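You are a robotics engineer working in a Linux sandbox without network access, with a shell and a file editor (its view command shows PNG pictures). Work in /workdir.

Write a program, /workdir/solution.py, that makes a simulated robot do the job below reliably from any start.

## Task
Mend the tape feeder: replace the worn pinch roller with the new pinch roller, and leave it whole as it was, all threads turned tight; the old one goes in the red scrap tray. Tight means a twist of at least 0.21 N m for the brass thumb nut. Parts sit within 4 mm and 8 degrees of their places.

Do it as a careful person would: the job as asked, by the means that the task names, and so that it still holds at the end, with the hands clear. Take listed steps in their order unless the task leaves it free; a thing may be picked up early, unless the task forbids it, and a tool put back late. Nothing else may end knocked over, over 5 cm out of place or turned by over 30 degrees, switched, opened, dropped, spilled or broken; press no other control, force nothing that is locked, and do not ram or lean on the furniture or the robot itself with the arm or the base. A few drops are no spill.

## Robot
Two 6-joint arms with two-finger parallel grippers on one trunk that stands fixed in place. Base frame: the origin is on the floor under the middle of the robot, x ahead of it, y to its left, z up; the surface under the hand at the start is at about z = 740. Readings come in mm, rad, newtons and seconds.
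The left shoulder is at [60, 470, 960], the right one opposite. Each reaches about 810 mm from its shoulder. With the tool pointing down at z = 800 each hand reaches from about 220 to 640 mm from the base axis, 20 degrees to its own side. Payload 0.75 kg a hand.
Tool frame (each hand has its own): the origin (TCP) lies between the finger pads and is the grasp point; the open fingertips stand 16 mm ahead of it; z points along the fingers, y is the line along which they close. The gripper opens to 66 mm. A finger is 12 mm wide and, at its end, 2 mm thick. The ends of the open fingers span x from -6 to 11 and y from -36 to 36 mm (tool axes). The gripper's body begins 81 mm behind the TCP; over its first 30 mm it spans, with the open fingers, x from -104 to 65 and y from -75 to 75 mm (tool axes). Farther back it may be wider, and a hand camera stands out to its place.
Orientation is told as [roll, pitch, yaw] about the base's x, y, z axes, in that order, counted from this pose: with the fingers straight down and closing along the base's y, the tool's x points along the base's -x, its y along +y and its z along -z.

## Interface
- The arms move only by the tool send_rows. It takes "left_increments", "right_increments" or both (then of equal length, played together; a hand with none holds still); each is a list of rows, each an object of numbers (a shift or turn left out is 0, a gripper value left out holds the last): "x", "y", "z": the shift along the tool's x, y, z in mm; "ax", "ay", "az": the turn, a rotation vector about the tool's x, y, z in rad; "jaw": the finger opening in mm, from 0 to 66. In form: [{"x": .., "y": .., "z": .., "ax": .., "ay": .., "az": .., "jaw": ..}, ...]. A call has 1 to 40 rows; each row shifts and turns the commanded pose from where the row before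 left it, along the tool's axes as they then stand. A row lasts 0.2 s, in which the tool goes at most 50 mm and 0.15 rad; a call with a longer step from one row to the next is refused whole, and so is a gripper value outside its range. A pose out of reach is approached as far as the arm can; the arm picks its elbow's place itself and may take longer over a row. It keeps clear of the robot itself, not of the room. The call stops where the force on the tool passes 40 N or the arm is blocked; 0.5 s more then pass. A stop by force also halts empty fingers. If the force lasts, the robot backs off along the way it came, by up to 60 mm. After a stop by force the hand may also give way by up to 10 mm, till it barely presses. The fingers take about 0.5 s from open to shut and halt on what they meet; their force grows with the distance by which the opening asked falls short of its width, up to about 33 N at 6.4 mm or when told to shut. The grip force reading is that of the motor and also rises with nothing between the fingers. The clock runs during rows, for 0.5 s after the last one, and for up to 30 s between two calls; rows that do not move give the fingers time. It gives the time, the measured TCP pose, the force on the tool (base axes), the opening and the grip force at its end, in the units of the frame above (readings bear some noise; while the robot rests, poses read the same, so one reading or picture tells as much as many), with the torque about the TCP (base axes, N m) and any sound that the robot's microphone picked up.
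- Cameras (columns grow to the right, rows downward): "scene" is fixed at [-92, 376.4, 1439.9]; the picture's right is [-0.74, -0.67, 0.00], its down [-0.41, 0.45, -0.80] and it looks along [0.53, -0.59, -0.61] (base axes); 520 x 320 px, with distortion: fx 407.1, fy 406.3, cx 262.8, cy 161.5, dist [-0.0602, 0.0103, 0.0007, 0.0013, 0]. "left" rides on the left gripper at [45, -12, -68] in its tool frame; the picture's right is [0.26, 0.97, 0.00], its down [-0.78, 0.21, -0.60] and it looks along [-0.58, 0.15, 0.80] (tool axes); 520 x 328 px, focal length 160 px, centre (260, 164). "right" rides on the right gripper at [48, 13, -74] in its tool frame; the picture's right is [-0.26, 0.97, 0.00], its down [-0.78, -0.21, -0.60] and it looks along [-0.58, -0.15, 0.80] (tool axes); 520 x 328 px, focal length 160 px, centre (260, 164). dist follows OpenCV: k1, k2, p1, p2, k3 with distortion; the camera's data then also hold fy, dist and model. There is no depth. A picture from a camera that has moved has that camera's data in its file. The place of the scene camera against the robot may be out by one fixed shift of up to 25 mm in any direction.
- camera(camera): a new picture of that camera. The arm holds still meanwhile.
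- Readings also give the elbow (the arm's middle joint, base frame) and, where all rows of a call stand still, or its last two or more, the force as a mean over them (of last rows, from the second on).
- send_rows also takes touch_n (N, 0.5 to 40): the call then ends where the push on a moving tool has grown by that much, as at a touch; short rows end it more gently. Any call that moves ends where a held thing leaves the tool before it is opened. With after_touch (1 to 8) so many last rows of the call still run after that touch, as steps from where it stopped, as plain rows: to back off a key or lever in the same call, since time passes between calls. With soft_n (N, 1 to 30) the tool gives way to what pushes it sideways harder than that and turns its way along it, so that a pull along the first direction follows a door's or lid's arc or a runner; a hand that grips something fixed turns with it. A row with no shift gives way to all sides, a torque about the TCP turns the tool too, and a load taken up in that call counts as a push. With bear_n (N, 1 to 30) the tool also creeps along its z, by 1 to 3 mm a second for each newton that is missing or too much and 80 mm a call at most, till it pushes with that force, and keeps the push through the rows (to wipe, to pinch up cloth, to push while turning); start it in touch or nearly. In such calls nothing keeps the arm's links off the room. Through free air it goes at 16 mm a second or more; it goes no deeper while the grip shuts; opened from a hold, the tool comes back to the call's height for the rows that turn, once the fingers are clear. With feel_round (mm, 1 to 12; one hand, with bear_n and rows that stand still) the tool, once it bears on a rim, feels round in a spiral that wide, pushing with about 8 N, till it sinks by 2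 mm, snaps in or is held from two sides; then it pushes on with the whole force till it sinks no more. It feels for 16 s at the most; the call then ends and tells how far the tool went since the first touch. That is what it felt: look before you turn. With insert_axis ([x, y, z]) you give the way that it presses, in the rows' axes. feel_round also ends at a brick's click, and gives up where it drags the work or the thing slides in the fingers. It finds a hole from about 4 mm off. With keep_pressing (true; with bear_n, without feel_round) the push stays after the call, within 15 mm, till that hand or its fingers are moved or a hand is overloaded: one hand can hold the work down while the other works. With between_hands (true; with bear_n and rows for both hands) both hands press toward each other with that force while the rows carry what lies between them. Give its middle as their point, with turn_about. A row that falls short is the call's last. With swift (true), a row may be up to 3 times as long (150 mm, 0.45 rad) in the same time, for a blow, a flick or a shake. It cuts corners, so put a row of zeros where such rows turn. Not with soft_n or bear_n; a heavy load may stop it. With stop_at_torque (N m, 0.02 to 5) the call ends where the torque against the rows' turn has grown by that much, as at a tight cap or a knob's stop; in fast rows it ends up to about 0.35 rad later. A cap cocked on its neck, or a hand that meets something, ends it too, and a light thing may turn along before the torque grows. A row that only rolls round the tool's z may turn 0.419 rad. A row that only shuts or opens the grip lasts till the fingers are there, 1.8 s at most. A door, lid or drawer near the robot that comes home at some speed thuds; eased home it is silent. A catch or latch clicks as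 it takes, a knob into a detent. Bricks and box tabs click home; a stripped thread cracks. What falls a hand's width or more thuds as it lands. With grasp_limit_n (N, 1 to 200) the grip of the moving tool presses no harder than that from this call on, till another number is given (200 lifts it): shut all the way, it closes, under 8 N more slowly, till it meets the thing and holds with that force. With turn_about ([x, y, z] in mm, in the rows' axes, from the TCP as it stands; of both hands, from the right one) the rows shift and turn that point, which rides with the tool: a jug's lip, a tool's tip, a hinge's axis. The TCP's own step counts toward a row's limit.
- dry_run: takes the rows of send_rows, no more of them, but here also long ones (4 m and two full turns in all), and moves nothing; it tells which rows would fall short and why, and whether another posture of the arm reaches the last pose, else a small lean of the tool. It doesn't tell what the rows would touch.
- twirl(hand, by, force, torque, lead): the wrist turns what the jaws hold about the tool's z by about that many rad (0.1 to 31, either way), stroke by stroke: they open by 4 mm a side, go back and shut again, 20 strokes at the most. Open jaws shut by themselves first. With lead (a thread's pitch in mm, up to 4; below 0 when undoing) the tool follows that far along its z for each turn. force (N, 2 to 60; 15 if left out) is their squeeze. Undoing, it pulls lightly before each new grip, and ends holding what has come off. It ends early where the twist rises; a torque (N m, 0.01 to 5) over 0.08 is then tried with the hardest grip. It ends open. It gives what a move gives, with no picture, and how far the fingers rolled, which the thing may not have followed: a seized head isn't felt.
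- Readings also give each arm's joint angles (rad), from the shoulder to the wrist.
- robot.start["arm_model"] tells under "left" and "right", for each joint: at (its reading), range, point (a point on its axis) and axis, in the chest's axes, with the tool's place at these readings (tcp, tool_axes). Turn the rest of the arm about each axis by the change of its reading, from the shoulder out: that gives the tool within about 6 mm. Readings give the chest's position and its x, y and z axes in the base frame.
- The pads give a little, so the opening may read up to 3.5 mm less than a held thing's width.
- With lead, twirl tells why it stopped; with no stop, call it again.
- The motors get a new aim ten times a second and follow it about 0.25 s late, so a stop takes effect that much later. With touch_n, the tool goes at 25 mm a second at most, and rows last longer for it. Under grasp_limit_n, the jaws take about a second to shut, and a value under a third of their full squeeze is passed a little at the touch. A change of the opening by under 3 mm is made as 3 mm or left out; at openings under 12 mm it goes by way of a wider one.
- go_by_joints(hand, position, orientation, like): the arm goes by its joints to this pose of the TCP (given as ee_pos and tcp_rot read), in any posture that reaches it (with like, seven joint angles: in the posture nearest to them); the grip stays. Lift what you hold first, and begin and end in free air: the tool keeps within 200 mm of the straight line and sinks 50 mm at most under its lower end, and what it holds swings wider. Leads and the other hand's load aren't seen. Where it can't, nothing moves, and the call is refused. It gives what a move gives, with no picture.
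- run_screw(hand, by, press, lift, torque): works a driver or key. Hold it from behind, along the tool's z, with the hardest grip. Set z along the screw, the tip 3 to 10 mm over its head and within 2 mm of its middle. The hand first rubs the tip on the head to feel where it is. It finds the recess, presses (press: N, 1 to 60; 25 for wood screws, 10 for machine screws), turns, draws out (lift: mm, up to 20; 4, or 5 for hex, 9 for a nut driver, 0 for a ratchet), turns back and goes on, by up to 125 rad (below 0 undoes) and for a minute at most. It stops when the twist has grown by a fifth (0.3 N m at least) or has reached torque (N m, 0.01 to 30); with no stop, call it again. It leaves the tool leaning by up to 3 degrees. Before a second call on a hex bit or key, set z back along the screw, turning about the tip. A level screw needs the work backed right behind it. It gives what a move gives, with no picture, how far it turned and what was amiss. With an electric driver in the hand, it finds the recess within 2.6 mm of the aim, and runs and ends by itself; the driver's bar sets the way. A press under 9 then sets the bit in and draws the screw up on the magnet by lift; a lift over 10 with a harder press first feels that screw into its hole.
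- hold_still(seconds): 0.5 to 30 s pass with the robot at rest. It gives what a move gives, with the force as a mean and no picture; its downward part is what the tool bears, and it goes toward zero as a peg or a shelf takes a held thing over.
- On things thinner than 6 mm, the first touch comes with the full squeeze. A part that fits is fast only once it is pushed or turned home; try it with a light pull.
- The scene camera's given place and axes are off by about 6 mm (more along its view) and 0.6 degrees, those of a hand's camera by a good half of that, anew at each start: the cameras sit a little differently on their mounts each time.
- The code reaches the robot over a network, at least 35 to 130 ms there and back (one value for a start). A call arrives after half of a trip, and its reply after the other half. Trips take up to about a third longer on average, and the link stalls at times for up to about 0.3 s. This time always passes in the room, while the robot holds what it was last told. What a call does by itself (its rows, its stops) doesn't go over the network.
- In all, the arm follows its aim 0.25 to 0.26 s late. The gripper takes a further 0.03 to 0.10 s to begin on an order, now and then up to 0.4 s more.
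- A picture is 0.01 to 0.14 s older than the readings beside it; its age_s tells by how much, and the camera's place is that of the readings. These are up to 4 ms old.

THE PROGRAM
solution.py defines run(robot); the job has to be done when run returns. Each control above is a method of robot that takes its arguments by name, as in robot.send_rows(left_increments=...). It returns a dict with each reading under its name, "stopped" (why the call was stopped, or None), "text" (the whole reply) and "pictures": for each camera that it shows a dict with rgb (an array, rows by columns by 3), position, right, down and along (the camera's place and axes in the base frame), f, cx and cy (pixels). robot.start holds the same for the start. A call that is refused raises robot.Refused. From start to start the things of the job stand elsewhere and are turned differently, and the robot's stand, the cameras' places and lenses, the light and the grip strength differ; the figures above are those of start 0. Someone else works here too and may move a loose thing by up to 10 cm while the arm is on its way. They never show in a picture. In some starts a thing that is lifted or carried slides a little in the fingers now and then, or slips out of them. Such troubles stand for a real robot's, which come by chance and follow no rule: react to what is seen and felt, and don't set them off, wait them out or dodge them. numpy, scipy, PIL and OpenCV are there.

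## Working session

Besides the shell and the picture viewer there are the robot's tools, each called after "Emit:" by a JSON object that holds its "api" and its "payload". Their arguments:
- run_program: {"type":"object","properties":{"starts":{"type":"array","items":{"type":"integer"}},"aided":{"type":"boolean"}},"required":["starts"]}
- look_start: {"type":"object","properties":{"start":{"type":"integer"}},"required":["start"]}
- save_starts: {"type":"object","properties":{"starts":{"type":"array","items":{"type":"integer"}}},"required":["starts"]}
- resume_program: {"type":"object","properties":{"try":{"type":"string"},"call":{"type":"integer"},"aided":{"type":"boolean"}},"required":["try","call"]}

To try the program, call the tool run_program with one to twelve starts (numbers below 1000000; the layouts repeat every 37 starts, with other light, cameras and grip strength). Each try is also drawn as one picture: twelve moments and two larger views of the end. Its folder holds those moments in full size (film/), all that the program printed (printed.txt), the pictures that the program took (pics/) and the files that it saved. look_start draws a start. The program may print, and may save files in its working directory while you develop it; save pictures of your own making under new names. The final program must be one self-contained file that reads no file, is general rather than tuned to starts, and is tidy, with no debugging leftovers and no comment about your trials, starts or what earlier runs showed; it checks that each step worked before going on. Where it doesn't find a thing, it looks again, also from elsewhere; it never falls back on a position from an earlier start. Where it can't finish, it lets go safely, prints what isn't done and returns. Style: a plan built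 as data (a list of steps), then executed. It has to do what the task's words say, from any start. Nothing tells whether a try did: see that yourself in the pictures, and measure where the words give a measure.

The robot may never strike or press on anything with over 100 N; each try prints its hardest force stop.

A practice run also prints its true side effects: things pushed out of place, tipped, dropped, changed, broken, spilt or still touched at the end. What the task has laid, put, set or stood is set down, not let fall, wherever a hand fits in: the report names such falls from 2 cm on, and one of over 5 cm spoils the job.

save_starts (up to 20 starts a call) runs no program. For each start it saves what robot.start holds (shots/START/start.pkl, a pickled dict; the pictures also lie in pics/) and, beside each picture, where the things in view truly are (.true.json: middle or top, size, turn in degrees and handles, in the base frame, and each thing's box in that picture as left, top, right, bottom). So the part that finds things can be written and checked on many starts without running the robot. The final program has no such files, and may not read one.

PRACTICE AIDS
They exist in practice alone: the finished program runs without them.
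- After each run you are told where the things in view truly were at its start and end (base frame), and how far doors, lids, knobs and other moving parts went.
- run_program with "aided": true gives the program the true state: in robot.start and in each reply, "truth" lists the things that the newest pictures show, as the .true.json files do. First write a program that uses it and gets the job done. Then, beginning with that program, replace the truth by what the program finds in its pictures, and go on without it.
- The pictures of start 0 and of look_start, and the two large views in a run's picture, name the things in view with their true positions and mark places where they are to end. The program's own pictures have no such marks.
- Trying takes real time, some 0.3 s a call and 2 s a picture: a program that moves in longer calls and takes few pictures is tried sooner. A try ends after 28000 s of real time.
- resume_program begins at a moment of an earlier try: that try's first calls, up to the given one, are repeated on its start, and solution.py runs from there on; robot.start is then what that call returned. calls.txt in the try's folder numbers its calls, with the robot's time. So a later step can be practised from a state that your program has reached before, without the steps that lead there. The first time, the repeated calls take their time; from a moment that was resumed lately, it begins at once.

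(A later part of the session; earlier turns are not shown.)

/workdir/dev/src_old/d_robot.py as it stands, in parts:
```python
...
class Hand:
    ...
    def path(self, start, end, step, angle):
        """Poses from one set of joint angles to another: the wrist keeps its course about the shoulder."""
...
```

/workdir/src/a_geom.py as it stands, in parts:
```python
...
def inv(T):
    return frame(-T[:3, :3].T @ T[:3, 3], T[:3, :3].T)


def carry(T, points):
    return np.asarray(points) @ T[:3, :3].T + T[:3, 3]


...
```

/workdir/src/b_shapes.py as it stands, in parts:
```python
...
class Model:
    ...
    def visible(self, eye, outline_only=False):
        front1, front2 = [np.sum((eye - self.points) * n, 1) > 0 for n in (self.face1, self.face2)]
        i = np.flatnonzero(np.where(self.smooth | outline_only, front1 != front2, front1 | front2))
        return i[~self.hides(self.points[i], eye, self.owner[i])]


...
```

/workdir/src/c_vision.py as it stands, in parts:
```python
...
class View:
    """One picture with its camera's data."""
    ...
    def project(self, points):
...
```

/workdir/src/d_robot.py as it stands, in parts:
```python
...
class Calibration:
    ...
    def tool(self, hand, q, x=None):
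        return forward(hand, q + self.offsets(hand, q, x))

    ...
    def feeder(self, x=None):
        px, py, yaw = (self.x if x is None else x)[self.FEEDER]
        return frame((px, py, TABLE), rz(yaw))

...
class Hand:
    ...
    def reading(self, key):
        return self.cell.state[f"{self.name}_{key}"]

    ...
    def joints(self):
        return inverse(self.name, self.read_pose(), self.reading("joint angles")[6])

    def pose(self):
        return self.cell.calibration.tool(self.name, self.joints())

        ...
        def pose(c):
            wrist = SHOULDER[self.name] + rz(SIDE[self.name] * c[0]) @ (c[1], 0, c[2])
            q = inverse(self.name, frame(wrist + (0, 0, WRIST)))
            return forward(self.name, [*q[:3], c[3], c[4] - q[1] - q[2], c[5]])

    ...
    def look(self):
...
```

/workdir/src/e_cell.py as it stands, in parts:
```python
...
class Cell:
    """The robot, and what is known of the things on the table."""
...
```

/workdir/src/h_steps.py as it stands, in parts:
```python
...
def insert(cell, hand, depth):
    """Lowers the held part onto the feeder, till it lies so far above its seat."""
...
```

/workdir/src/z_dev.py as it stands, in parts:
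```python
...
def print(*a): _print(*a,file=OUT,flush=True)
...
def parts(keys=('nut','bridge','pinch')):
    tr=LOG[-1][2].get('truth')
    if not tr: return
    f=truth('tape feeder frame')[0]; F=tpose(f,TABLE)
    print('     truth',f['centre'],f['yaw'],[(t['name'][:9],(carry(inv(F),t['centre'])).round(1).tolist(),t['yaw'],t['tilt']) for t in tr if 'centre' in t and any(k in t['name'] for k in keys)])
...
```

```bash
cd /workdir; sed -n '/MARK nut1 screw/,$p' runs/012_start8/out.txt | sed -E "s/\('new pinch[^)]*\), //; s/\('pressure [^)]*\), //" | cut -c1-210 | head -170
```

```text
==== MARK nut1 screw call 497 t 725.9
  travel l t 727.0 inF [-69.   -1.  175.1] miss [-0.1 -1.4  2.8] [-0.2 -0.4  0. ] lag [ -1 -34   0   7  -2   0] q6 0.00 F [-0.9, 1.3, -4.7] [-0.22, -0.07, 0.0] jaw 45.5 0.0
  [pic 49 call 499 left]
     truth [443.0, 50.0, 794.0] -49.0 [('brass thu', [-70.1, -1.4, 109.0], -90.0, 0), ('brass thu', [110.7, -265.9, 6.0], 0.0, 0), ('worn pinc', [184.3, -121.8, 22.0], 90.0, 13), ('thumb nut', [373.8, -408.4, 5
     fit 21 share 0.61 [-0.1  0.2 -0.4] [0.5 0.1 0.1]
  [pic 50 call 501 left]
     truth [443.0, 50.0, 794.0] -49.0 [('brass thu', [-70.1, -1.4, 109.0], -90.0, 0), ('brass thu', [110.7, -265.9, 6.0], 0.0, 0), ('worn pinc', [184.3, -121.8, 22.0], 90.0, 13), ('thumb nut', [373.8, -408.4, 5
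     fit 21 share 0.67 [-0.1  1.   0.7] [ 0.2 -0.2  0.1]
  settle l t 739.0 inF [-69.9  -0.6 122.6] miss [-0.4 -0.5  0.8] [0.2 0.2 0.1] lag [-5  3  7  6 -8  1] q6 2.87 F [-7.8, 7.1, 0.5] [-0.08, -0.08, -0.01] jaw 45.5 0.0
  [pic 51 call 508 left]
     truth [443.0, 50.0, 794.0] -49.0 [('brass thu', [-70.1, -1.4, 109.0], -90.0, 0), ('brass thu', [110.7, -265.9, 6.0], 0.0, 0), ('worn pinc', [184.3, -121.8, 22.0], 90.0, 13), ('thumb nut', [373.8, -408.4, 5
     fit 2 share 0.86 [ 0.   0.3 -0.1] [-0.1  0.1 -0.3]
seen [-69.98   0.3  108.94]
  roll 5.74 False l t 745.0 inF [-69.8  -0.3 122. ] miss [0. 0. 0.] [0. 0. 0.] lag [ -1 -18  11   5 -10  -8] q6 -2.86 F [1.5, -1.7, -0.5] [-0.24, -0.04, 0.03] jaw 26.8 32.8
turns 0.9123423663893219
  roll -5.74 False l t 749.4 inF [-70.1   0.4 122.7] miss [0. 0. 0.] [0. 0. 0.] lag [ -1 -16  12   8 -15   6] q6 2.87 F [-1.5, 1.1, -0.7] [0.06, 0.06, -0.02] jaw 39.8 0.1
  settle l t 753.3 inF [-70.3   0.  121. ] miss [-0.2  0.3  0.1] [ 0.2  0.  -0.1] lag [  1 -35   6   7 -10   4] q6 2.87 F [1.7, -2.9, -3.9] [-0.16, -0.17, -0.06] jaw 39.8 0.1
  [pic 52 call 515 left]
     truth [443.0, 50.0, 794.0] -49.0 [('brass thu', [-70.1, -1.4, 108.0], -58.0, 0), ('brass thu', [110.7, -265.9, 6.0], 0.0, 0), ('worn pinc', [184.3, -121.8, 22.0], 90.0, 13), ('thumb nut', [373.8, -408.4, 5
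     fit 2 share 0.94 [0.2 0.3 0.1] [-0.3 -0.2 -0.4]
seen [-69.81   0.26 108.24]
  roll 5.74 False l t 758.8 inF [-70.2  -0.5 120.5] miss [0. 0. 0.] [0. 0. 0.] lag [  0 -17  11   3  -9  -8] q6 -2.86 F [5.8, -6.2, 0.1] [0.05, 0.11, 0.02] jaw 26.6 33.2
turns 1.8244453158472171
  roll -5.74 False l t 763.1 inF [-70.3  -0.5 121.2] miss [0. 0. 0.] [0. 0. 0.] lag [ -1 -14  10   8 -11   1] q6 2.88 F [-0.6, 0.3, -1.0] [-0.07, 0.02, 0.0] jaw 39.8 0.0
  settle l t 763.9 inF [-69.7  -0.6 121.1] miss [-0.3 -0.6  1.1] [ 0.3 -0.2 -0. ] lag [ -5 -16  21  11 -20  -7] q6 2.88 F [3.8, -3.8, 1.1] [0.19, 0.16, 0.03] jaw 39.8 0.1
  [pic 53 call 519 left]
     truth [443.0, 50.0, 794.0] -49.0 [('brass thu', [-70.1, -1.4, 107.0], -26.0, 0), ('brass thu', [110.7, -265.9, 6.0], 0.0, 0), ('worn pinc', [184.3, -121.8, 22.0], 90.0, 13), ('thumb nut', [373.8, -408.4, 5
     fit 2 share 0.90 [-0.1  0.3 -0.3] [ 0.2 -0.3 -0.2]
seen [-70.09   0.29 106.92]
  roll 5.74 False l t 768.1 inF [-69.5  -0.4 120.5] miss [0. 0. 0.] [0. 0. 0.] lag [  0 -17  12   5 -11 -13] q6 -2.85 F [-0.2, 0.2, 0.4] [-0.19, -0.09, 0.0] jaw 26.5 33.5
turns 2.736048259576213
  roll -5.74 False l t 772.3 inF [-69.2  -0.4 121. ] miss [0. 0. 0.] [0. 0. 0.] lag [ -1 -15  13   6 -12  11] q6 2.88 F [0.1, -1.0, 0.1] [0.06, 0.1, 0.06] jaw 40.5 0.1
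  settle l t 774.2 inF [-70.3  -0.5 118.7] miss [-0.6 -0.1 -0.4] [-0.1 -0.2 -0.1] lag [  0 -32  17   5 -12  -5] q6 2.87 F [8.4, -8.1, -1.6] [0.11, 0.13, 0.08] jaw 40.5 0.1
  [pic 54 call 524 left]
     truth [443.0, 50.0, 794.0] -49.0 [('brass thu', [-70.1, -1.4, 106.0], 7.0, 0), ('brass thu', [110.7, -265.9, 6.0], 0.0, 0), ('worn pinc', [184.3, -121.8, 22.0], 90.0, 13), ('thumb nut', [373.8, -408.4, 5.0
     fit 2 share 0.91 [ 0.1  0.1 -0.1] [ 0.  -0.1 -0.2]
seen [-69.94   0.15 106.16]
  roll 5.74 False l t 779.0 inF [-70.2  -0.6 118.2] miss [0. 0. 0.] [0. 0. 0.] lag [ -1 -17  12   5 -12 -11] q6 -2.86 F [-0.2, -0.2, 0.2] [-0.28, 0.05, 0.07] jaw 26.3 33.4
turns 3.6479592494509503
  roll -5.74 False l t 783.3 inF [-69.8  -0.3 118.9] miss [0. 0. 0.] [0. 0. 0.] lag [ -1 -14  11   7 -11   4] q6 2.88 F [-3.3, 2.9, -2.3] [-0.18, -0.16, -0.03] jaw 40.3 0.1
  settle l t 783.3 inF [-69.8  -0.3 118.9] miss [-0.1 -0.3  0.8] [-0.2 -0.2  0.2] lag [ -1 -14  11   7 -11   4] q6 2.88 F [-3.3, 2.9, -2.3] [-0.18, -0.16, -0.03] jaw 40.3 0.1
  [pic 55 call 527 left]
     truth [443.0, 50.0, 794.0] -49.0 [('brass thu', [-70.1, -1.4, 105.0], 40.0, 0), ('brass thu', [110.7, -265.9, 6.0], 0.0, 0), ('worn pinc', [184.3, -121.8, 22.0], 90.0, 13), ('thumb nut', [373.8, -408.4, 5.
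     fit 2 share 0.89 [-0.   0.4 -0.1] [ 0.2 -0.4 -0.2]
seen [-70.01   0.39 105.23]
  roll 5.74 False l t 788.4 inF [-69.7  -0.5 118.5] miss [0. 0. 0.] [0. 0. 0.] lag [ -1 -17  13   4 -13 -15] q6 -2.85 F [3.7, -2.7, 0.2] [0.06, 0.33, 0.04] jaw 26.3 32.9
turns 4.559334482186156
  roll -5.74 False l t 792.5 inF [-69.5  -0.3 119.1] miss [0. 0. 0.] [0. 0. 0.] lag [ -1 -15  12   6 -12  13] q6 2.87 F [-3.6, 4.7, -2.2] [-0.13, -0.15, -0.03] jaw 40.1 0.1
  settle l t 793.5 inF [-69.3   0.2 118.4] miss [ 0.6 -0.3  1.2] [-0.1 -0.  -0.1] lag [ 0  4  8  4 -8 -3] q6 2.87 F [-6.0, 5.4, 0.4] [-0.06, -0.02, 0.02] jaw 40.1 0.0
  [pic 56 call 531 left]
     truth [443.0, 50.0, 794.0] -49.0 [('brass thu', [-70.1, -1.4, 104.0], 72.0, 0), ('brass thu', [110.7, -265.9, 6.0], 0.0, 0), ('worn pinc', [184.3, -121.8, 22.0], 90.0, 13), ('thumb nut', [373.8, -408.4, 5.
     fit 2 share 0.88 [ 0.   0.3 -0.1] [ 0.1 -0.4 -0.2]
seen [-69.97   0.34 104.34]
  [call 532 send_rows] stopped in row 7 (left hand): the torque grew by the amount asked; the commanded pose is now the measured one ['stopped in row 7 (left hand): the torque grew by the amount asked; the comm
  roll 5.74 True l t 796.0 inF [-69.3   0.  118.3] miss [0. 0. 0.] [0. 0. 0.] lag [0 0 0 0 0 0] q6 1.77 F [3.0, -3.2, -1.0] [0.32, 0.16, 0.01] jaw 26.3 33.4
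turns 4.734141175547957
  roll 1.78 False l t 798.6 inF [-70.2  -0.3 116. ] miss [0. 0. 0.] [0. 0. 0.] lag [  0 -15   3   0  -2 -27] q6 0.02 F [2.4, -2.2, -1.1] [0.01, 0.0, -0.04] jaw 40.1 0.0
  settle l t 802.0 inF [-70.4   0.3 118.2] miss [0.  0.5 0.7] [ 0.1  0.  -0.1] lag [ -3   7  -7  -1   3 -20] q6 -0.00 F [-5.7, 7.2, -1.3] [-0.16, -0.18, 0.0] jaw 40.1 0.0
  [pic 57 call 539 left]
     truth [443.0, 50.0, 794.0] -49.0 [('brass thu', [-70.1, -1.4, 104.0], 9.0, 0), ('brass thu', [110.7, -265.9, 6.0], 0.0, 0), ('worn pinc', [184.3, -121.8, 22.0], 90.0, 13), ('thumb nut', [373.8, -408.4, 5.0
  roll 0.03 False l t 804.0 inF [-70.2   0.  118.2] miss [0. 0. 0.] [0. 0. 0.] lag [ -1 -13   4   1  -4 -23] q6 -0.02 F [4.1, -5.1, 1.1] [0.37, 0.13, 0.03] jaw 26.8 33.6
  roll 0.03 False l t 804.9 inF [-70.2   0.  118.2] miss [0. 0. 0.] [0. 0. 0.] lag [  0 -13   4   1  -4 -22] q6 -0.05 F [4.3, -5.3, 1.5] [0.43, -0.01, 0.02] jaw 26.8 33.2
  roll 0.03 False l t 805.7 inF [-70.2   0.1 118.2] miss [0. 0. 0.] [0. 0. 0.] lag [ -1 -13   3   2  -3 -19] q6 -0.08 F [4.9, -5.8, 0.2] [0.34, -0.07, 0.06] jaw 26.8 33.0
  roll 0.03 False l t 806.4 inF [-70.1   0.1 118.2] miss [0. 0. 0.] [0. 0. 0.] lag [  0 -12   2   1  -2 -21] q6 -0.11 F [3.3, -5.7, 0.8] [0.38, 0.04, -0.02] jaw 26.8 32.7
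  roll 0.03 False l t 807.2 inF [-70.3   0.1 118.2] miss [0. 0. 0.] [0. 0. 0.] lag [  0 -12   2   2  -2 -24] q6 -0.14 F [-2.4, 1.7, 0.4] [-0.16, -0.37, 0.02] jaw 26.8 32.9
  roll 0.03 False l t 808.0 inF [-70.3   0.1 118.3] miss [0. 0. 0.] [0. 0. 0.] lag [  0 -13   4   1  -5 -22] q6 -0.17 F [-3.4, 4.0, -3.0] [-0.16, -0.37, 0.09] jaw 26.8 33.1
  roll 0.03 False l t 808.7 inF [-70.2   0.2 118.2] miss [0. 0. 0.] [0. 0. 0.] lag [  0 -13   4   1  -5 -15] q6 -0.20 F [1.7, -2.4, 0.3] [0.34, 0.09, 0.04] jaw 26.8 33.2
  roll 0.03 False l t 809.5 inF [-70.2   0.2 118.2] miss [0. 0. 0.] [0. 0. 0.] lag [  0 -13   4   0  -4 -21] q6 -0.23 F [3.4, -2.1, 1.4] [0.29, 0.08, 0.03] jaw 26.8 32.9
  roll 0.03 False l t 810.3 inF [-70.3   0.3 118.3] miss [0. 0. 0.] [0. 0. 0.] lag [  0 -12   3   1  -3 -16] q6 -0.26 F [-5.8, 5.1, -5.2] [-0.23, -0.42, 0.03] jaw 26.8 32.8
  roll 0.03 False l t 811.0 inF [-70.2   0.3 118.2] miss [0. 0. 0.] [0. 0. 0.] lag [  0 -13   3   1  -3 -18] q6 -0.29 F [0.4, -1.3, 0.1] [0.35, 0.01, -0.02] jaw 26.8 33.5
  roll 0.03 False l t 811.8 inF [-70.2   0.3 118.2] miss [0. 0. 0.] [0. 0. 0.] lag [  1 -13   3   0  -3 -21] q6 -0.32 F [-1.1, 0.6, -0.8] [-0.18, -0.31, 0.06] jaw 26.8 33.3
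  roll 0.03 False l t 812.6 inF [-70.2   0.3 118.2] miss [0. 0. 0.] [0. 0. 0.] lag [  0 -13   4   1  -5 -20] q6 -0.35 F [-2.0, 1.3, -1.2] [-0.17, -0.25, 0.06] jaw 26.8 33.0
  roll 0.03 False l t 813.4 inF [-70.1   0.4 118.2] miss [0. 0. 0.] [0. 0. 0.] lag [  1 -13   4   0  -4 -15] q6 -0.38 F [4.5, -5.4, 0.0] [0.35, 0.03, 0.03] jaw 26.8 33.1
  roll 0.03 False l t 814.1 inF [-70.1   0.4 118.2] miss [0. 0. 0.] [0. 0. 0.] lag [  1 -13   4   0  -3 -23] q6 -0.41 F [-1.4, 1.4, -0.4] [-0.15, -0.24, 0.05] jaw 26.8 33.0
  roll 0.03 False l t 814.9 inF [-70.1   0.4 118.2] miss [0. 0. 0.] [0. 0. 0.] lag [  1 -13   3  -1  -3 -24] q6 -0.44 F [-1.7, 0.7, -1.1] [-0.2, -0.22, 0.07] jaw 26.8 33.3
  roll 0.03 False l t 815.6 inF [-70.1   0.4 118.2] miss [0. 0. 0.] [0. 0. 0.] lag [  1 -13   3  -1  -3 -20] q6 -0.47 F [-1.0, 1.4, -1.0] [-0.15, -0.16, 0.05] jaw 26.8 32.7
  roll 0.03 False l t 816.4 inF [-70.2   0.5 118.2] miss [0. 0. 0.] [0. 0. 0.] lag [  1 -12   2   0  -1 -18] q6 -0.50 F [-1.4, 0.9, -1.4] [-0.15, -0.17, 0.06] jaw 26.8 32.6
  roll 0.03 False l t 817.2 inF [-70.1   0.5 118.2] miss [0. 0. 0.] [0. 0. 0.] lag [  1 -13   4   0  -5 -23] q6 -0.53 F [-1.5, 0.8, -0.4] [-0.17, -0.15, 0.03] jaw 26.8 33.0
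  roll 0.03 False l t 817.9 inF [-70.2   0.5 118.2] miss [0. 0. 0.] [0. 0. 0.] lag [  1 -13   4   0  -4 -20] q6 -0.56 F [-0.6, 0.7, -1.4] [-0.2, -0.19, 0.07] jaw 26.8 32.4
  roll 0.03 False l t 818.7 inF [-70.2   0.5 118.2] miss [0. 0. 0.] [0. 0. 0.] lag [  1 -13   3   0  -3 -17] q6 -0.59 F [-1.7, 0.6, -0.9] [-0.12, -0.12, 0.03] jaw 26.8 33.1
  roll 0.03 False l t 819.5 inF [-70.1   0.6 118.2] miss [0. 0. 0.] [0. 0. 0.] lag [  1 -13   3   0  -3 -19] q6 -0.62 F [1.5, -0.6, -1.0] [-0.12, -0.01, 0.09] jaw 26.8 33.4
  roll 0.03 False l t 820.2 inF [-70.1   0.6 118.2] miss [0. 0. 0.] [0. 0. 0.] lag [  1 -13   3   0  -2 -19] q6 -0.65 F [1.8, -1.3, -0.4] [-0.13, -0.02, 0.09] jaw 26.8 33.3
  roll 0.03 False l t 821.0 inF [-70.1   0.6 118.2] miss [0. 0. 0.] [0. 0. 0.] lag [  1 -12   3   0  -2 -18] q6 -0.68 F [1.5, -2.0, 0.1] [-0.07, 0.05, 0.05] jaw 26.8 32.7
  roll 0.03 False l t 821.7 inF [-70.1   0.6 118.2] miss [0. 0. 0.] [0. 0. 0.] lag [  1 -13   4   1  -4 -20] q6 -0.71 F [0.1, 0.2, -2.2] [-0.1, 0.04, 0.05] jaw 26.8 32.4
  roll 0.03 False l t 822.5 inF [-69.9   0.8 118.2] miss [0. 0. 0.] [0. 0. 0.] lag [  1 -14   5   1  -4 -22] q6 -0.74 F [1.0, -1.4, -0.6] [-0.06, 0.11, 0.06] jaw 26.8 33.3
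  roll 0.03 False l t 823.3 inF [-69.9   0.8 118.2] miss [0. 0. 0.] [0. 0. 0.] lag [  1 -13   5   1  -4 -22] q6 -0.77 F [-0.7, 0.2, -2.0] [-0.09, 0.02, 0.06] jaw 26.8 33.6
  roll 0.03 False l t 824.0 inF [-69.9   0.8 118.2] miss [0. 0. 0.] [0. 0. 0.] lag [  1 -13   4   0  -3 -16] q6 -0.80 F [-1.7, 1.4, -2.0] [-0.11, 0.01, 0.03] jaw 26.8 32.9
  roll 0.03 False l t 824.8 inF [-69.8   0.9 118.2] miss [0. 0. 0.] [0. 0. 0.] lag [  2 -15   7  -2  -6 -15] q6 -0.83 F [2.0, -1.7, 0.0] [-0.1, 0.11, 0.07] jaw 26.8 33.3
  roll 0.03 False l t 825.6 inF [-69.8   0.9 118.2] miss [0. 0. 0.] [0. 0. 0.] lag [  2 -14   6  -1  -5 -16] q6 -0.86 F [-1.0, 2.4, -2.6] [-0.18, -0.03, 0.06] jaw 26.8 32.7
  roll 0.03 False l t 826.4 inF [-69.8   0.9 118.2] miss [0. 0. 0.] [0. 0. 0.] lag [  2 -15   7   0  -6 -19] q6 -0.89 F [-0.3, 1.7, -0.1] [-0.1, 0.11, 0.08] jaw 26.8 32.7
  [pic 58 call 571 left]
     truth [443.0, 50.0, 794.0] -49.0 [('brass thu', [-70.1, -1.4, 104.0], -41.0, 0), ('brass thu', [110.7, -265.9, 6.0], 0.0, 0), ('worn pinc', [184.3, -121.8, 22.0], 90.0, 13), ('thumb nut', [373.8, -408.4, 5
  [pic 59 call 574 left]
     truth [443.0, 50.0, 794.0] -49.0 [('brass thu', [-70.1, -1.4, 104.0], -41.0, 0), ('brass thu', [110.7, -265.9, 6.0], 0.0, 0), ('worn pinc', [184.3, -121.8, 22.0], 90.0, 13), ('thumb nut', [373.8, -408.4, 5
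==== MARK nut2 on call 574 t 828.8
  travel l t 832.5 inF [-377.3  132.5  320.2] miss [-10.2   2.2   0.2] [-0.9 -0.8  0.5] lag [  7  12 -18 -13  11   6] q6 0.02 F [6.1, -1.4, 2.5] [0.01, -0.17, 0.0] jaw 43.9 0.1
  travel r t 836.0 inF [ 107.6 -275.8   81.6] miss [-5.9 -2.8  1. ] [ 0.5 -0.8  0.2] lag [ -7  18  -7   7  11 -11] q6 0.16 F [0.7, 0.5, 3.2] [-0.16, 0.06, 0.03] jaw 45.5 0.2
  [pic 60 call 577 right]
     truth [443.0, 50.0, 794.0] -49.0 [('brass thu', [-70.1, -1.4, 104.0], -41.0, 0), ('brass thu', [110.7, -265.9, 6.0], 0.0, 0), ('worn pinc', [184.3, -121.8, 22.0], 90.0, 13), ('thumb nut', [373.8, -408.4, 5
     fit 2 share 0.93 [ 0.4 -0.6  0.1] [0.3 0.5 0.5]
  [pic 61 call 579 right]
     truth [443.0, 50.0, 794.0] -49.0 [('brass thu', [-70.1, -1.4, 104.0], -41.0, 0), ('brass thu', [110.7, -265.9, 6.0], 0.0, 0), ('worn pinc', [184.3, -121.8, 22.0], 90.0, 13), ('thumb nut', [373.8, -408.4, 5
     fit 2 share 0.94 [ 0.2  0.1 -0.3] [0.4 0.4 0.3]
  settle r t 842.7 inF [ 109.1 -268.9   25.1] miss [ 0.8  0.9 -0.4] [ 0.1 -0.2 -0.2] lag [ -3   6 -11  -1  21  -1] q6 0.14 F [-2.0, -3.4, 1.9] [0.12, -0.07, -0.03] jaw 45.5 0.1
  settle r t 847.5 inF [ 108.6 -269.7   21.1] miss [-0.1  0.8  0.6] [-0.2  0.1  0.5] lag [  4   9  -9 -11  11  18] q6 0.12 F [-2.9, -4.3, 3.1] [-0.08, 0.03, 0.01] jaw 45.5 0.0
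  lift True r t 851.3 inF [ 108.4 -273.1   29. ] miss [0. 0. 0.] [0. 0. 0.] lag [  1 -26   1 -25  21  28] q6 0.08 F [3.2, 3.7, -6.7] [0.13, -0.13, 0.05] jaw 26.3 33.0
  [pic 62 call 594 right]
     truth [443.0, 50.0, 794.0] -49.0 [('brass thu', [-70.1, -1.4, 104.0], -41.0, 0), ('brass thu', [109.6, -270.2, 14.0], 1.0, 1), ('worn pinc', [184.3, -121.8, 22.0], 90.0, 13), ('thumb nut', [373.8, -408.4, 
     fit 2 share 0.98 [-0.6  0.   0.5] [-0.2 -0.9  0. ]
     grip True [ 2.5  0.  14.2] z axis [-0.22  0.   -0.98]
  travel r t 854.9 inF [ 69.2  -3.2 160.5] miss [-2.4 -1.  -2.9] [-0.6  0.4 -0. ] lag [  2   9 -18  -5   9   8] q6 0.21 F [-8.3, -10.6, -1.8] [0.07, 0.03, -0.02] jaw 26.3 33.2
  [pic 63 call 596 right]
     truth [443.0, 50.0, 794.0] -49.0 [('brass thu', [-70.1, -1.4, 104.0], -41.0, 0), ('brass thu', [68.9, -1.6, 146.0], -4.0, 1), ('worn pinc', [184.3, -121.8, 22.0], 90.0, 13)]
     fit 2 share 0.98 [ 0.2 -0.2 -0.2] [-0.4  0.   0. ]
     grip True [ 2.3 -0.1 14.3] z axis [-0.22  0.01 -0.98]
     fit 21 share 0.64 [0.3 0.2 0. ] [ 0.5 -0.2 -0.5]
Traceback (most recent call last):
  File "solution.py", line 1191, in run
    try: experiment(cell)
         ~~~~~~~~~~^^^^^^
  File "solution.py", line 1227, in experiment
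    steps(cell,[('begin',begin),('nut1 off',lambda:nut_off('first nut')),('nut2 off',lambda:nut_off('second nut')),('bridge off',bridge_off),('scrap',scrap),
    ~~~~~^^^^^^^^^^^^^^^^^^^^^^^^^^^^^^^^^^^^^^^^^^^^^^^^^^^^^^^^^^^^^^^^^^^^^^^^^^^^^^^^^^^^^^^^^^^^^^^^^^^^^^^^^^^^^^^^^^^^^^^^^^^^^^^^^^^^^^^^^^^^^^^^^^^^
  File "solution.py", line 1197, in steps
    for n,f in plan[names.index(RESUME[1]) if RESUME else 0:]: mark(cell,n); f()
                                                                             ~^^
  File "solution.py", line 1229, in <lambda>
    ('nut2 on',lambda:fit('second nut',6)),('nut2 screw',lambda:screw('second nut',.8)),('end',lambda:make_way(cell))])
                      ~~~^^^^^^^^^^^^^^^^
  File "solution.py", line 1212, in fit
    bring(cell,P[k],[(0,cal.feeder()@P[k].seat)],lambda h:insert(cell,h,depth))
    ~~~~~^^^^^^^^^^^^^^^^^^^^^^^^^^^^^^^^^^^^^^^^^^^^^^^^^^^^^^^^^^^^^^^^^^^^^^
  File "solution.py", line 1085, in bring
    return finish(hand)
  File "solution.py", line 1212, in <lambda>
    bring(cell,P[k],[(0,cal.feeder()@P[k].seat)],lambda h:insert(cell,h,depth))
                                                          ~~~~~~^^^^^^^^^^^^^^
  File "solution.py", line 1005, in insert
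    hand.settle(hand.within_reach(above(part.entry + 7)), flat=1.0, height=2)
    ~~~~~~~~~~~^^^^^^^^^^^^^^^^^^^^^^^^^^^^^^^^^^^^^^^^^^^^^^^^^^^^^^^^^^^^^^
  File "solution.py", line 1162, in g
    r=f(self,*a,**k); after(self,r,*a,**k); return r
  File "solution.py", line 618, in settle
    raise Trouble(f"the {self.name} hand is held up")
<run_path>.Trouble: the right hand is held up
```

```bash
cd /workdir; sed -n '/MARK scrap/,$p' runs/012_start5/out.txt | cut -c1-230 | head -40; echo; sed -n '/MARK nut1 on/,$p' runs/012_start11/out.txt | cut -c1-330 | head -40; cat runs/012_start16/printed.txt | head -30
```

```text
==== MARK scrap call 150 t 277.5
  travel l t 281.3 inF [-306.3  -44.   322.2] miss [-1.1  2.1  2.2] [-0.7 -1.2  0.2] lag [ 16 -13  -9 -13   3   8] q6 -0.04 F [0.6, 1.2, -4.4] [-0.05, -0.16, 0.02] jaw 45.1 0.0
  travel r t 287.3 inF [  8.   -4.3 123.9] miss [ -2.4   0.  -10. ] [-0.5  0.7 -0.2] lag [ 1  2  8  0 -3  1] q6 2.46 F [2.8, 6.7, 1.9] [-0.15, 0.07, 0.01] jaw 53.9 0.2
  [pic 25 call 153 right]
     truth [393.0, 125.0, 794.0] -82.0 [('new pinch', [-220.5, 177.4, 18.0], 112.0, 102), ('pressure ', [-335.2, 28.9, 11.0], 30.0, 0), ('brass thu', [-185.4, -68.9, 6.0], -45.0, 0), ('brass thu', [10.7, 133.8, 6.0], -99.0, 0), ('
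     fit 14 share 0.62 [-0.4  0.2  0.3] [-0.  0. -0.]
  [pic 26 call 155 right]
     truth [393.0, 125.0, 794.0] -82.0 [('new pinch', [-220.5, 177.4, 18.0], 112.0, 102), ('pressure ', [-335.2, 28.9, 11.0], 30.0, 0), ('brass thu', [-185.4, -68.9, 6.0], -45.0, 0), ('brass thu', [10.7, 133.8, 6.0], -99.0, 0), ('
     fit 14 share 0.62 [0.2 0.1 0.1] [-0.1  0.   0. ]
  settle r t 296.8 inF [ 8.  -1.  77.9] miss [ 0.9  0.5 -1. ] [ 0.2 -0.4  0.1] lag [  2 -38   9  -1  -3  -3] q6 2.44 F [8.5, 14.4, -2.9] [-0.05, 0.08, 0.02] jaw 53.9 0.1
  settle r t 298.8 inF [ 8.2 -1.9 72.7] miss [-0.   0.2 -1.2] [ 0.  0. -0.] lag [ 2  8 11  3 -8 -3] q6 2.45 F [-4.7, -6.5, 0.8] [0.06, -0.15, 0.01] jaw 53.9 0.0
  lift False r t 305.4 inF [ 9.6 -2.6 80.3] miss [0. 0. 0.] [0. 0. 0.] lag [  3 -53  -4   2  10  -5] q6 2.45 F [5.6, 8.5, -14.3] [0.29, -0.15, -0.09] jaw 35.3 32.9
Traceback (most recent call last):
  File "solution.py", line 1191, in run
    try: experiment(cell)
         ~~~~~~~~~~^^^^^^
  File "solution.py", line 1227, in experiment
    steps(cell,[('begin',begin),('nut1 off',lambda:nut_off('first nut')),('nut2 off',lambda:nut_off('second nut')),('bridge off',bridge_off),('scrap',scrap),
    ~~~~~^^^^^^^^^^^^^^^^^^^^^^^^^^^^^^^^^^^^^^^^^^^^^^^^^^^^^^^^^^^^^^^^^^^^^^^^^^^^^^^^^^^^^^^^^^^^^^^^^^^^^^^^^^^^^^^^^^^^^^^^^^^^^^^^^^^^^^^^^^^^^^^^^^^^
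  File "solution.py", line 1197, in steps
    for n,f in plan[names.index(RESUME[1]) if RESUME else 0:]: mark(cell,n); f()
                                                                             ~^^
  File "solution.py", line 1210, in scrap
    g=tray_goals(cell,P['worn roller']); bring(cell,P['worn roller'],g,lambda h:set_down(cell,h,g))
                                         ~~~~~^^^^^^^^^^^^^^^^^^^^^^^^^^^^^^^^^^^^^^^^^^^^^^^^^^^^^
  File "solution.py", line 1083, in bring
    pick(cell, hand, part, T)
    ~~~~^^^^^^^^^^^^^^^^^^^^^
  File "solution.py", line 963, in pick
    lift_out(cell, hand, part, take_hold(cell, hand, part))
    ~~~~~~~~^^^^^^^^^^^^^^^^^^^^^^^^^^^^^^^^^^^^^^^^^^^^^^^
  File "solution.py", line 948, in lift_out
    raise Trouble(f"the {part.name} does not come free")
<run_path>.Trouble: the worn pinch roller does not come free


==== MARK nut1 on call 266 t 428.2
  travel r t 432.9 inF [  7.3 135.6  82.5] miss [-1.3  1.6  2.8] [ 0.3  0.4 -0.3] lag [-4  3  4  1 -3  8] q6 0.22 F [2.3, 1.2, 2.7] [-0.13, 0.19, 0.02] jaw 45.2 0.2
  [pic 47 call 268 right]
     truth [353.0, -165.0, 794.0] -92.0 [('new pinch', [-1.0, -0.0, 66.0], 88.0, 0), ('pressure ', [-0.0, 1.0, 86.0], -92.0, 0), ('brass thu', [9.2, 137.4, 6.0], -129.0, 0), ('brass thu', [194.3, -34.2, 6.0], -158.0, 0), ('worn pinc', [200.9, 121.1, 22.0], -88.0, 0)]
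     fit 2 share 0.79 [-0.2 -0.2  0.1] [-0.5  0.  -1.1]
  [pic 48 call 270 right]
     truth [353.0, -165.0, 794.0] -92.0 [('new pinch', [-1.0, -0.0, 66.0], 88.0, 0), ('pressure ', [-0.0, 1.0, 86.0], -92.0, 0), ('brass thu', [9.2, 137.4, 6.0], -129.0, 0), ('brass thu', [194.3, -34.2, 6.0], -158.0, 0), ('worn pinc', [200.9, 121.1, 22.0], -88.0, 0)]
     fit 2 share 0.94 [ 0.  -0.7 -1.1] [-0.5  0.1  0. ]
  settle r t 435.3 inF [  8.6 136.5  24.6] miss [-1.3  0.5  0.8] [ 0.1  0.4 -0.3] lag [-3  1  1  3  0  8] q6 0.24 F [-3.2, -1.8, 1.9] [-0.07, 0.06, 0.05] jaw 45.2 0.1
  settle r t 437.3 inF [  8.4 137.2  17.9] miss [-0.7  0.7 -0.9] [ 0.2  0.1 -0. ] lag [ -3 -37   0   0   3   2] q6 0.23 F [6.4, 4.2, -3.5] [-0.17, 0.2, 0.01] jaw 45.2 0.0
  lift True r t 441.0 inF [  8.2 137.5  21.4] miss [0. 0. 0.] [0. 0. 0.] lag [ -4 -46   4   8   8   2] q6 0.24 F [8.9, 5.4, -4.7] [0.03, -0.08, 0.06] jaw 27.0 33.8
  [pic 49 call 277 right]
     truth [353.0, -165.0, 794.0] -92.0 [('new pinch', [-1.0, -0.0, 66.0], 88.0, 0), ('pressure ', [-0.0, 1.0, 86.0], -92.0, 0), ('brass thu', [8.2, 137.4, 10.0], -129.0, 0), ('brass thu', [194.3, -34.2, 6.0], -158.0, 0), ('worn pinc', [200.9, 121.1, 22.0], -88.0, 0)]
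     fit 2 share 0.82 [-0.3 -0.2  0.8] [ 0.1  0.1 -0. ]
     grip True [-0.1 -0.2 11.6] z axis [-0.  0. -1.]
  [call 278 send_rows] stopped in row 6 (right hand): the held thing left the tool; the commanded pose is now the measured one ['stopped in row 6 (right hand): the held thing left the tool; the commanded pose is now the measured one']
Traceback (most recent call last):
  File "solution.py", line 1191, in run
    try: experiment(cell)
         ~~~~~~~~~~^^^^^^
  File "solution.py", line 1227, in experiment
    steps(cell,[('begin',begin),('nut1 off',lambda:nut_off('first nut')),('nut2 off',lambda:nut_off('second nut')),('bridge off',bridge_off),('scrap',scrap),
    ~~~~~^^^^^^^^^^^^^^^^^^^^^^^^^^^^^^^^^^^^^^^^^^^^^^^^^^^^^^^^^^^^^^^^^^^^^^^^^^^^^^^^^^^^^^^^^^^^^^^^^^^^^^^^^^^^^^^^^^^^^^^^^^^^^^^^^^^^^^^^^^^^^^^^^^^^
  File "solution.py", line 1197, in steps
    for n,f in plan[names.index(RESUME[1]) if RESUME else 0:]: mark(cell,n); f()
                                                                             ~^^
  File "solution.py", line 1228, in <lambda>
    ('roller in',lambda:fit('new roller')),('bridge on',lambda:fit('bridge')),('nut1 on',lambda:fit('first nut',6)),('nut1 screw',lambda:screw('first nut',.33)),
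                                                                                                ~~~^^^^^^^^^^^^^^^
  File "solution.py", line 1212, in fit
    bring(cell,P[k],[(0,cal.feeder()@P[k].seat)],lambda h:insert(cell,h,depth))
    ~~~~~^^^^^^^^^^^^^^^^^^^^^^^^^^^^^^^^^^^^^^^^^^^^^^^^^^^^^^^^^^^^^^^^^^^^^^
  File "solution.py", line 1085, in bring
    return finish(hand)
  File "solution.py", line 1212, in <lambda>
    bring(cell,P[k],[(0,cal.feeder()@P[k].seat)],lambda h:insert(cell,h,depth))
```

```bash
cd /workdir; cat > dev/lg.py <<'E'
import sys,glob,pickle,numpy as np,cv2
np.set_printoptions(suppress=True,linewidth=220,precision=2)
exec(''.join(open(f).read() for f in sorted(glob.glob('/workdir/src/[a-h]_*.py'))))
sys.path.insert(0,'/workdir/dev'); from mont import montage
def load(run):
    L=pickle.load(open(glob.glob(f'/workdir/runs/{run}/log.pkl' if '_' in run else f'/workdir/runs/{run}_*/log.pkl')[0],'rb'))
    return L[0] if isinstance(L,tuple) else L
class Stub:
    def __init__(s,L): s.start=L[0][2]
def cell_at(L,idx):
    """cell as it was after call idx"""
    c=Cell(Stub(L)); c.state=[e[2] for e in L[:idx+1] if 'left_ee_pos' in e[2]][-1]
    s=L[min(idx+1,len(L)-1)][3]
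    if s and 'parts' in s:
        c.calibration.x,c.calibration.P=s['x'].copy(),s['P'].copy(); c.tray=s['tray']
        for k,p in c.parts.items(): p.fitted,p.pose,p.grip=s['parts'][k]
        for n,h in c.hands.items(): h.aim=s['aim'][n].copy(); h.play=s['play'][n].copy(); h.held=c.parts[s['held'][n][0]] if s['held'][n] else None
    return c
def shot(L,k):
    """cell and view at picture k"""
    idx=[i for i,e in enumerate(L) if e[0]=='camera'][k]; cell=cell_at(L,idx)
    cell.robot.camera=lambda camera:L[idx][2]; n=L[idx][1]['camera']
    v=cell.hands[n].look() if n!='scene' else View(L[idx][2]['pictures'][n]); v.truth=L[idx][2].get('truth'); v.call=idx
    return cell,v
def trace(run,a,b,hand):
    L=load(run)
    for i in range(a,min(b,len(L))):
        if L[i][0]=='camera': print(i,'camera'); continue
        c=cell_at(L,i); h=c.hands[hand]; F=inv(c.calibration.feeder())@h.pose(); A=inv(c.calibration.feeder())@c.calibration.tool(hand,h.aim)
        rows=L[i][1].get(hand+'_increments',[])
        print(i,L[i][0][:4],len(rows),'t',c.state['t'],'inF',F[:3,3].round(1),'aim',A[:3,3].round(1),'q',h.joints().round(3),'lag',((h.aim-h.joints())*1000).round().astype(int),'F',h.reading('wrist_force'),h.reading('opening'),L[i][2]['stopped'] or '')
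def canvas(v,k=3,gamma=.7): return cv2.resize((255*(v.rgb/255.)**gamma).astype(np.uint8),None,fx=k,fy=k,interpolation=cv2.INTER_CUBIC)
def over(im,v,model,T,col=(255,0,255),outline=False):
    k=im.shape[1]/v.rgb.shape[1]; i=model.visible(inv(T)[:3,3],outline)
    for u in v.project(carry(T,model.points[i])):
        if abs(u).max()<2000: cv2.circle(im,tuple(np.round(((u+.5)*k-.5)*8).astype(int)),7,col,-1,cv2.LINE_AA,3)
    return im
def crop(im,x0,x1,y0,y1):
    k=im.shape[1]/520; return im[int(y0*k):int(y1*k),int(x0*k):int(x1*k)]
E
cd dev; python3 -c "
from lg import *
np.set_printoptions(precision=3)
trace('012_start8',576,612,'right'); print(); trace('012_start5',150,172,'right')"
```

```text
576 send 14 t 836.0 inF [ 107.6 -275.8   81.6] aim [ 109.7 -277.4   76.4] q [ 0.853  0.189  2.258 -0.105  0.407  0.155] lag [ -7  18  -7   7  11 -11] F [0.7, 0.5, 3.2] 45.5 
577 camera
578 send 2 t 837.0 inF [ 106.9 -270.3   50.8] aim [ 109.4 -270.2   49.1] q [ 0.851  0.291  2.259 -0.1    0.297  0.146] lag [ -9   8  -8  12  13 -17] F [-1.2, 0.1, 2.6] 45.5 
579 camera
580 send 3 t 838.3 inF [ 108.8 -268.4   28.2] aim [ 108.6 -270.1   26.5] q [ 0.841  0.365  2.259 -0.079  0.217  0.116] lag [  4   7 -11 -19  28  16] F [-1.6, -1.2, 3.2] 45.5 
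581 send 2 t 839.2 inF [ 109.2 -268.5   27.6] aim [ 108.5 -269.7   25.4] q [ 0.841  0.367  2.258 -0.084  0.218  0.118] lag [  5  10 -16 -19  32  18] F [-0.4, 0.4, 1.5] 45.5 
582 send 1 t 840.0 inF [ 108.8 -269.6   26.7] aim [ 108.7 -269.1   24.5] q [ 0.842  0.37   2.255 -0.08   0.228  0.108] lag [  5  12 -18 -29  27  34] F [-3.6, -3.5, 2.5] 45.5 
583 send 1 t 840.8 inF [ 109.6 -269.3   26.1] aim [ 107.8 -268.4   24.4] q [ 0.842  0.373  2.251 -0.101  0.232  0.129] lag [  4  12 -20   7  29   0] F [-3.5, -4.9, 1.8] 45.5 
584 send 2 t 841.7 inF [ 107.8 -268.3   26.2] aim [ 110.3 -269.2   24. ] q [ 0.843  0.375  2.245 -0.073  0.24   0.106] lag [ -2  10 -13 -30  27  33] F [-3.8, -4.1, 3.3] 45.5 
585 send 2 t 842.7 inF [ 109.1 -268.9   25.1] aim [ 111.6 -282.    13.2] q [ 0.844  0.379  2.242 -0.102  0.246  0.14 ] lag [ -4  21  30   1 -23  -5] F [-2.0, -3.4, 1.9] 45.5 
586 send 2 t 843.7 inF [ 110.1 -277.3   18.7] aim [ 108.4 -271.3   17.3] q [ 0.841  0.385  2.272 -0.085  0.212  0.121] lag [  6  20 -40 -14  43  14] F [-0.5, 0.4, 11.2] 45.5 
587 send 2 t 844.6 inF [ 110.3 -276.1   18.8] aim [ 107.  -264.2   19.2] q [ 0.839  0.391  2.251 -0.077  0.25   0.123] lag [ 10  14 -23 -26 -22  15] F [-9.6, -12.8, 11.5] 45.5 
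588 send 2 t 845.6 inF [ 108.7 -265.1   20.1] aim [ 111.  -274.8   30.5] q [ 0.843  0.398  2.239 -0.098  0.212  0.127] lag [ -2 -49  27  -8  36  10] F [-3.2, -3.6, 3.6] 45.5 
589 send 2 t 846.5 inF [ 110.2 -275.1   23. ] aim [ 107.9 -269.8   18.9] q [ 0.842  0.374  2.268 -0.096  0.222  0.126] lag [  6  27 -37  -7  32  11] F [4.2, 3.3, -5.5] 45.5 
590 send 2 t 847.5 inF [ 108.6 -269.7   21.1] aim [ 108.5 -269.8   25.1] q [ 0.844  0.392  2.239 -0.093  0.243  0.12 ] lag [  2 -14   4  -9   7  12] F [-2.9, -4.3, 3.1] 45.5 
591 send 2 t 849.2 inF [ 108.4 -269.1   21.1] aim [ 108.1 -264.8   37.3] q [ 0.842  0.392  2.242 -0.073  0.233  0.099] lag [  4 -48   0 -29  25  33] F [2.1, 1.9, 0.5] 26.3 
592 send 3 t 850.3 inF [ 107.8 -266.7   28.3] aim [ 109.6 -272.5   37.2] q [ 0.844  0.371  2.242 -0.084  0.243  0.112] lag [ -3 -38  18   0  26  -1] F [2.4, 1.6, -5.9] 26.3 
593 send 2 t 851.3 inF [ 108.4 -273.1   29. ] aim [ 109.6 -272.5   37.2] q [ 0.84   0.359  2.259 -0.059  0.248  0.084] lag [  1 -26   1 -25  21  28] F [3.2, 3.7, -6.7] 26.3 
594 camera
595 send 15 t 854.9 inF [ 69.2  -3.2 160.5] aim [ 69.1  -2.3 160.4] q [ 0.871  0.977  0.553 -0.099  1.332  0.206] lag [  2   9 -18  -5   9   8] F [-8.3, -10.6, -1.8] 26.3 
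596 camera
597 send 3 t 856.2 inF [ 71.    0.4 137.9] aim [ 71.8  -1.7 131. ] q [ 0.867  1.018  0.546 -0.097  1.31   0.215] lag [ -1  28 -35   1  34   8] F [-1.7, -1.0, 1.9] 26.3 
598 send 1 t 857.0 inF [ 71.1  -1.9 131.1] aim [ 68.2  -2.2 132.4] q [ 0.866  1.031  0.542 -0.094  1.321  0.217] lag [  5  16 -37   0  29   2] F [-10.4, -10.9, -0.4] 26.3 
599 send 2 t 858.1 inF [ 69.7  -2.2 132.3] aim [ 68.    4.8 166.9] q [ 0.867  1.035  0.529 -0.088  1.332  0.214] lag [  4 -40 -26 -10   2   1] F [-4.9, -7.1, -0.9] 26.3 
600 send 2 t 859.1 inF [ 68.8   2.9 142.6] aim [ 72.6  -8.7 120.9] q [ 0.869  1.031  0.507 -0.093  1.329  0.21 ] lag [-3 13 36 -2 19  5] F [0.5, 0.2, -4.0] 26.3 
601 send 3 t 860.3 inF [ 69.8  -5.5 128.6] aim [ 72.4  -1.9 132. ] q [ 0.869  1.03   0.55  -0.091  1.331  0.213] lag [ -4  16 -41  -3  17   2] F [7.3, 9.3, 9.8] 26.3 
602 send 2 t 861.5 inF [ 70.2  -3.  131.8] aim [ 71.6   4.8 166. ] q [ 0.868  1.034  0.532 -0.092  1.334  0.214] lag [ -3 -39 -27  -2   1  -3] F [-5.5, -5.7, 0.6] 26.3 
603 send 2 t 862.4 inF [ 70.1   1.6 138. ] aim [ 72.5  -3.3 154.4] q [ 0.867  1.033  0.517 -0.091  1.326  0.213] lag [ -2 -39  21  -1  22  -4] F [-0.8, -1.4, -4.3] 26.3 
604 send 2 t 863.4 inF [ 71.8  -6.4 129. ] aim [ 72.5  -3.3 154.4] q [ 0.865  1.02   0.566 -0.089  1.324  0.211] lag [  0 -27 -28  -4  23  -2] F [12.3, 15.5, -2.1] 26.3 

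150 camera
151 send 0 t 281.3 inF [ 528.8 -171.9  322.6] aim [  8.6  -5.6 119.8] q [ 0.142 -0.414  1.974  0.108  1.576  0.007] lag [  872  1462 -1396    27  -461  2454] F [0.4, -0.6, 0.7] 66.1 
152 send 26 t 287.3 inF [  8.   -4.3 123.9] aim [  8.6  -5.6 119.8] q [1.013 1.046 0.57  0.135 1.117 2.46 ] lag [ 1  2  8  0 -3  1] F [2.8, 6.7, 1.9] 53.9 
153 camera
154 send 2 t 288.9 inF [ 9.4 -2.1 98.9] aim [12.7 -1.6 87.8] q [1.01  1.061 0.624 0.135 1.044 2.454] lag [ -2   8  19  -7 -15  -9] F [2.6, 4.0, 3.2] 53.9 
155 camera
156 send 3 t 291.1 inF [10.2 -2.4 73.4] aim [ 6.7  0.9 95.3] q [1.013 1.085 0.66  0.125 0.986 2.445] lag [ -4 -38  13  16 -14  -4] F [-5.1, -9.3, 1.4] 53.9 
157 send 2 t 292.1 inF [10.1 -2.8 72.2] aim [ 5.6  1.5 99.3] q [1.011 1.088 0.659 0.134 0.987 2.445] lag [ -3 -46  15   8 -18  -4] F [-2.3, -2.8, -3.9] 53.9 
158 send 1 t 292.8 inF [ 8.9 -2.7 75. ] aim [  6.4   3.3 101.8] q [1.011 1.083 0.661 0.139 0.983 2.442] lag [ -3 -45  12  -8 -14   9] F [5.6, 8.2, -3.0] 53.9 
159 send 2 t 293.8 inF [ 8.4 -0.3 79.9] aim [ 7.2 -3.6 75.8] q [1.01  1.076 0.661 0.134 0.977 2.447] lag [  4  11 -11   6  11   3] F [8.1, 11.6, -3.0] 53.9 
160 send 2 t 294.8 inF [ 7.6 -1.6 81.8] aim [ 9.4 -3.6 68.9] q [1.011 1.077 0.652 0.137 0.989 2.451] lag [  2  10  21  -5 -20 -10] F [-8.2, -13.3, 1.0] 53.9 
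161 send 2 t 295.7 inF [ 8.7 -2.2 75.6] aim [  4.7   0.4 100. ] q [1.011 1.085 0.656 0.138 0.986 2.445] lag [  3 -46  21  -7 -20  -3] F [-6.5, -9.8, 1.2] 53.9 
162 send 2 t 296.8 inF [ 8.  -1.  77.9] aim [ 7.7 -3.8 68.9] q [1.011 1.076 0.668 0.132 0.969 2.445] lag [ 2 17 -7  7  4 -3] F [8.5, 14.4, -2.9] 53.9 
163 send 2 t 297.8 inF [ 7.5 -1.1 76.3] aim [ 8.8 -4.8 64.1] q [1.011 1.084 0.658 0.135 0.975 2.446] lag [  2   9  19   5 -14  -4] F [-1.6, -2.7, 1.9] 53.9 
164 send 2 t 298.8 inF [ 8.2 -1.9 72.7] aim [ 7.2 -0.7 80.4] q [1.011 1.086 0.666 0.137 0.969 2.445] lag [ -1 -14   6   0  -5   0] F [-4.7, -6.5, 0.8] 53.9 
165 send 2 t 300.4 inF [ 8.3 -2.3 73.1] aim [  4.7   1.1 102. ] q [1.011 1.086 0.663 0.138 0.973 2.447] lag [ -1 -43  -2   0   7  -1] F [-7.5, -9.8, 0.6] 35.3 
166 send 4 t 301.8 inF [ 8.8 -2.5 75.6] aim [  5.    0.1 102.7] q [1.011 1.087 0.65  0.136 0.992 2.448] lag [ -1 -48  17   5 -11  -3] F [6.4, 8.8, -4.1] 35.3 
167 send 1 t 302.6 inF [ 8.9 -2.4 75.5] aim [  4.6   0.5 109.5] q [1.011 1.085 0.656 0.135 0.987 2.448] lag [ -1 -50  -3   5  10  -3] F [13.7, 19.9, -5.1] 35.3 
168 send 2 t 303.6 inF [ 9.5 -2.5 79.2] aim [  3.6  -1.  113.3] q [1.011 1.081 0.65  0.136 1.    2.448] lag [  2 -50  -2   4   6  -3] F [-0.9, -1.3, -11.3] 35.3 
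169 send 2 t 304.5 inF [ 9.5 -2.5 79.6] aim [  3.7  -1.1 117. ] q [1.011 1.08  0.65  0.135 1.001 2.448] lag [  2 -54  -6   5  14  -3] F [6.6, 8.5, -11.7] 35.3 
170 send 1 t 305.4 inF [ 9.6 -2.6 80.3] aim [  3.7  -1.1 117. ] q [1.01  1.08  0.648 0.138 1.005 2.45 ] lag [  3 -53  -4   2  10  -5] F [5.6, 8.5, -14.3] 35.3 
```

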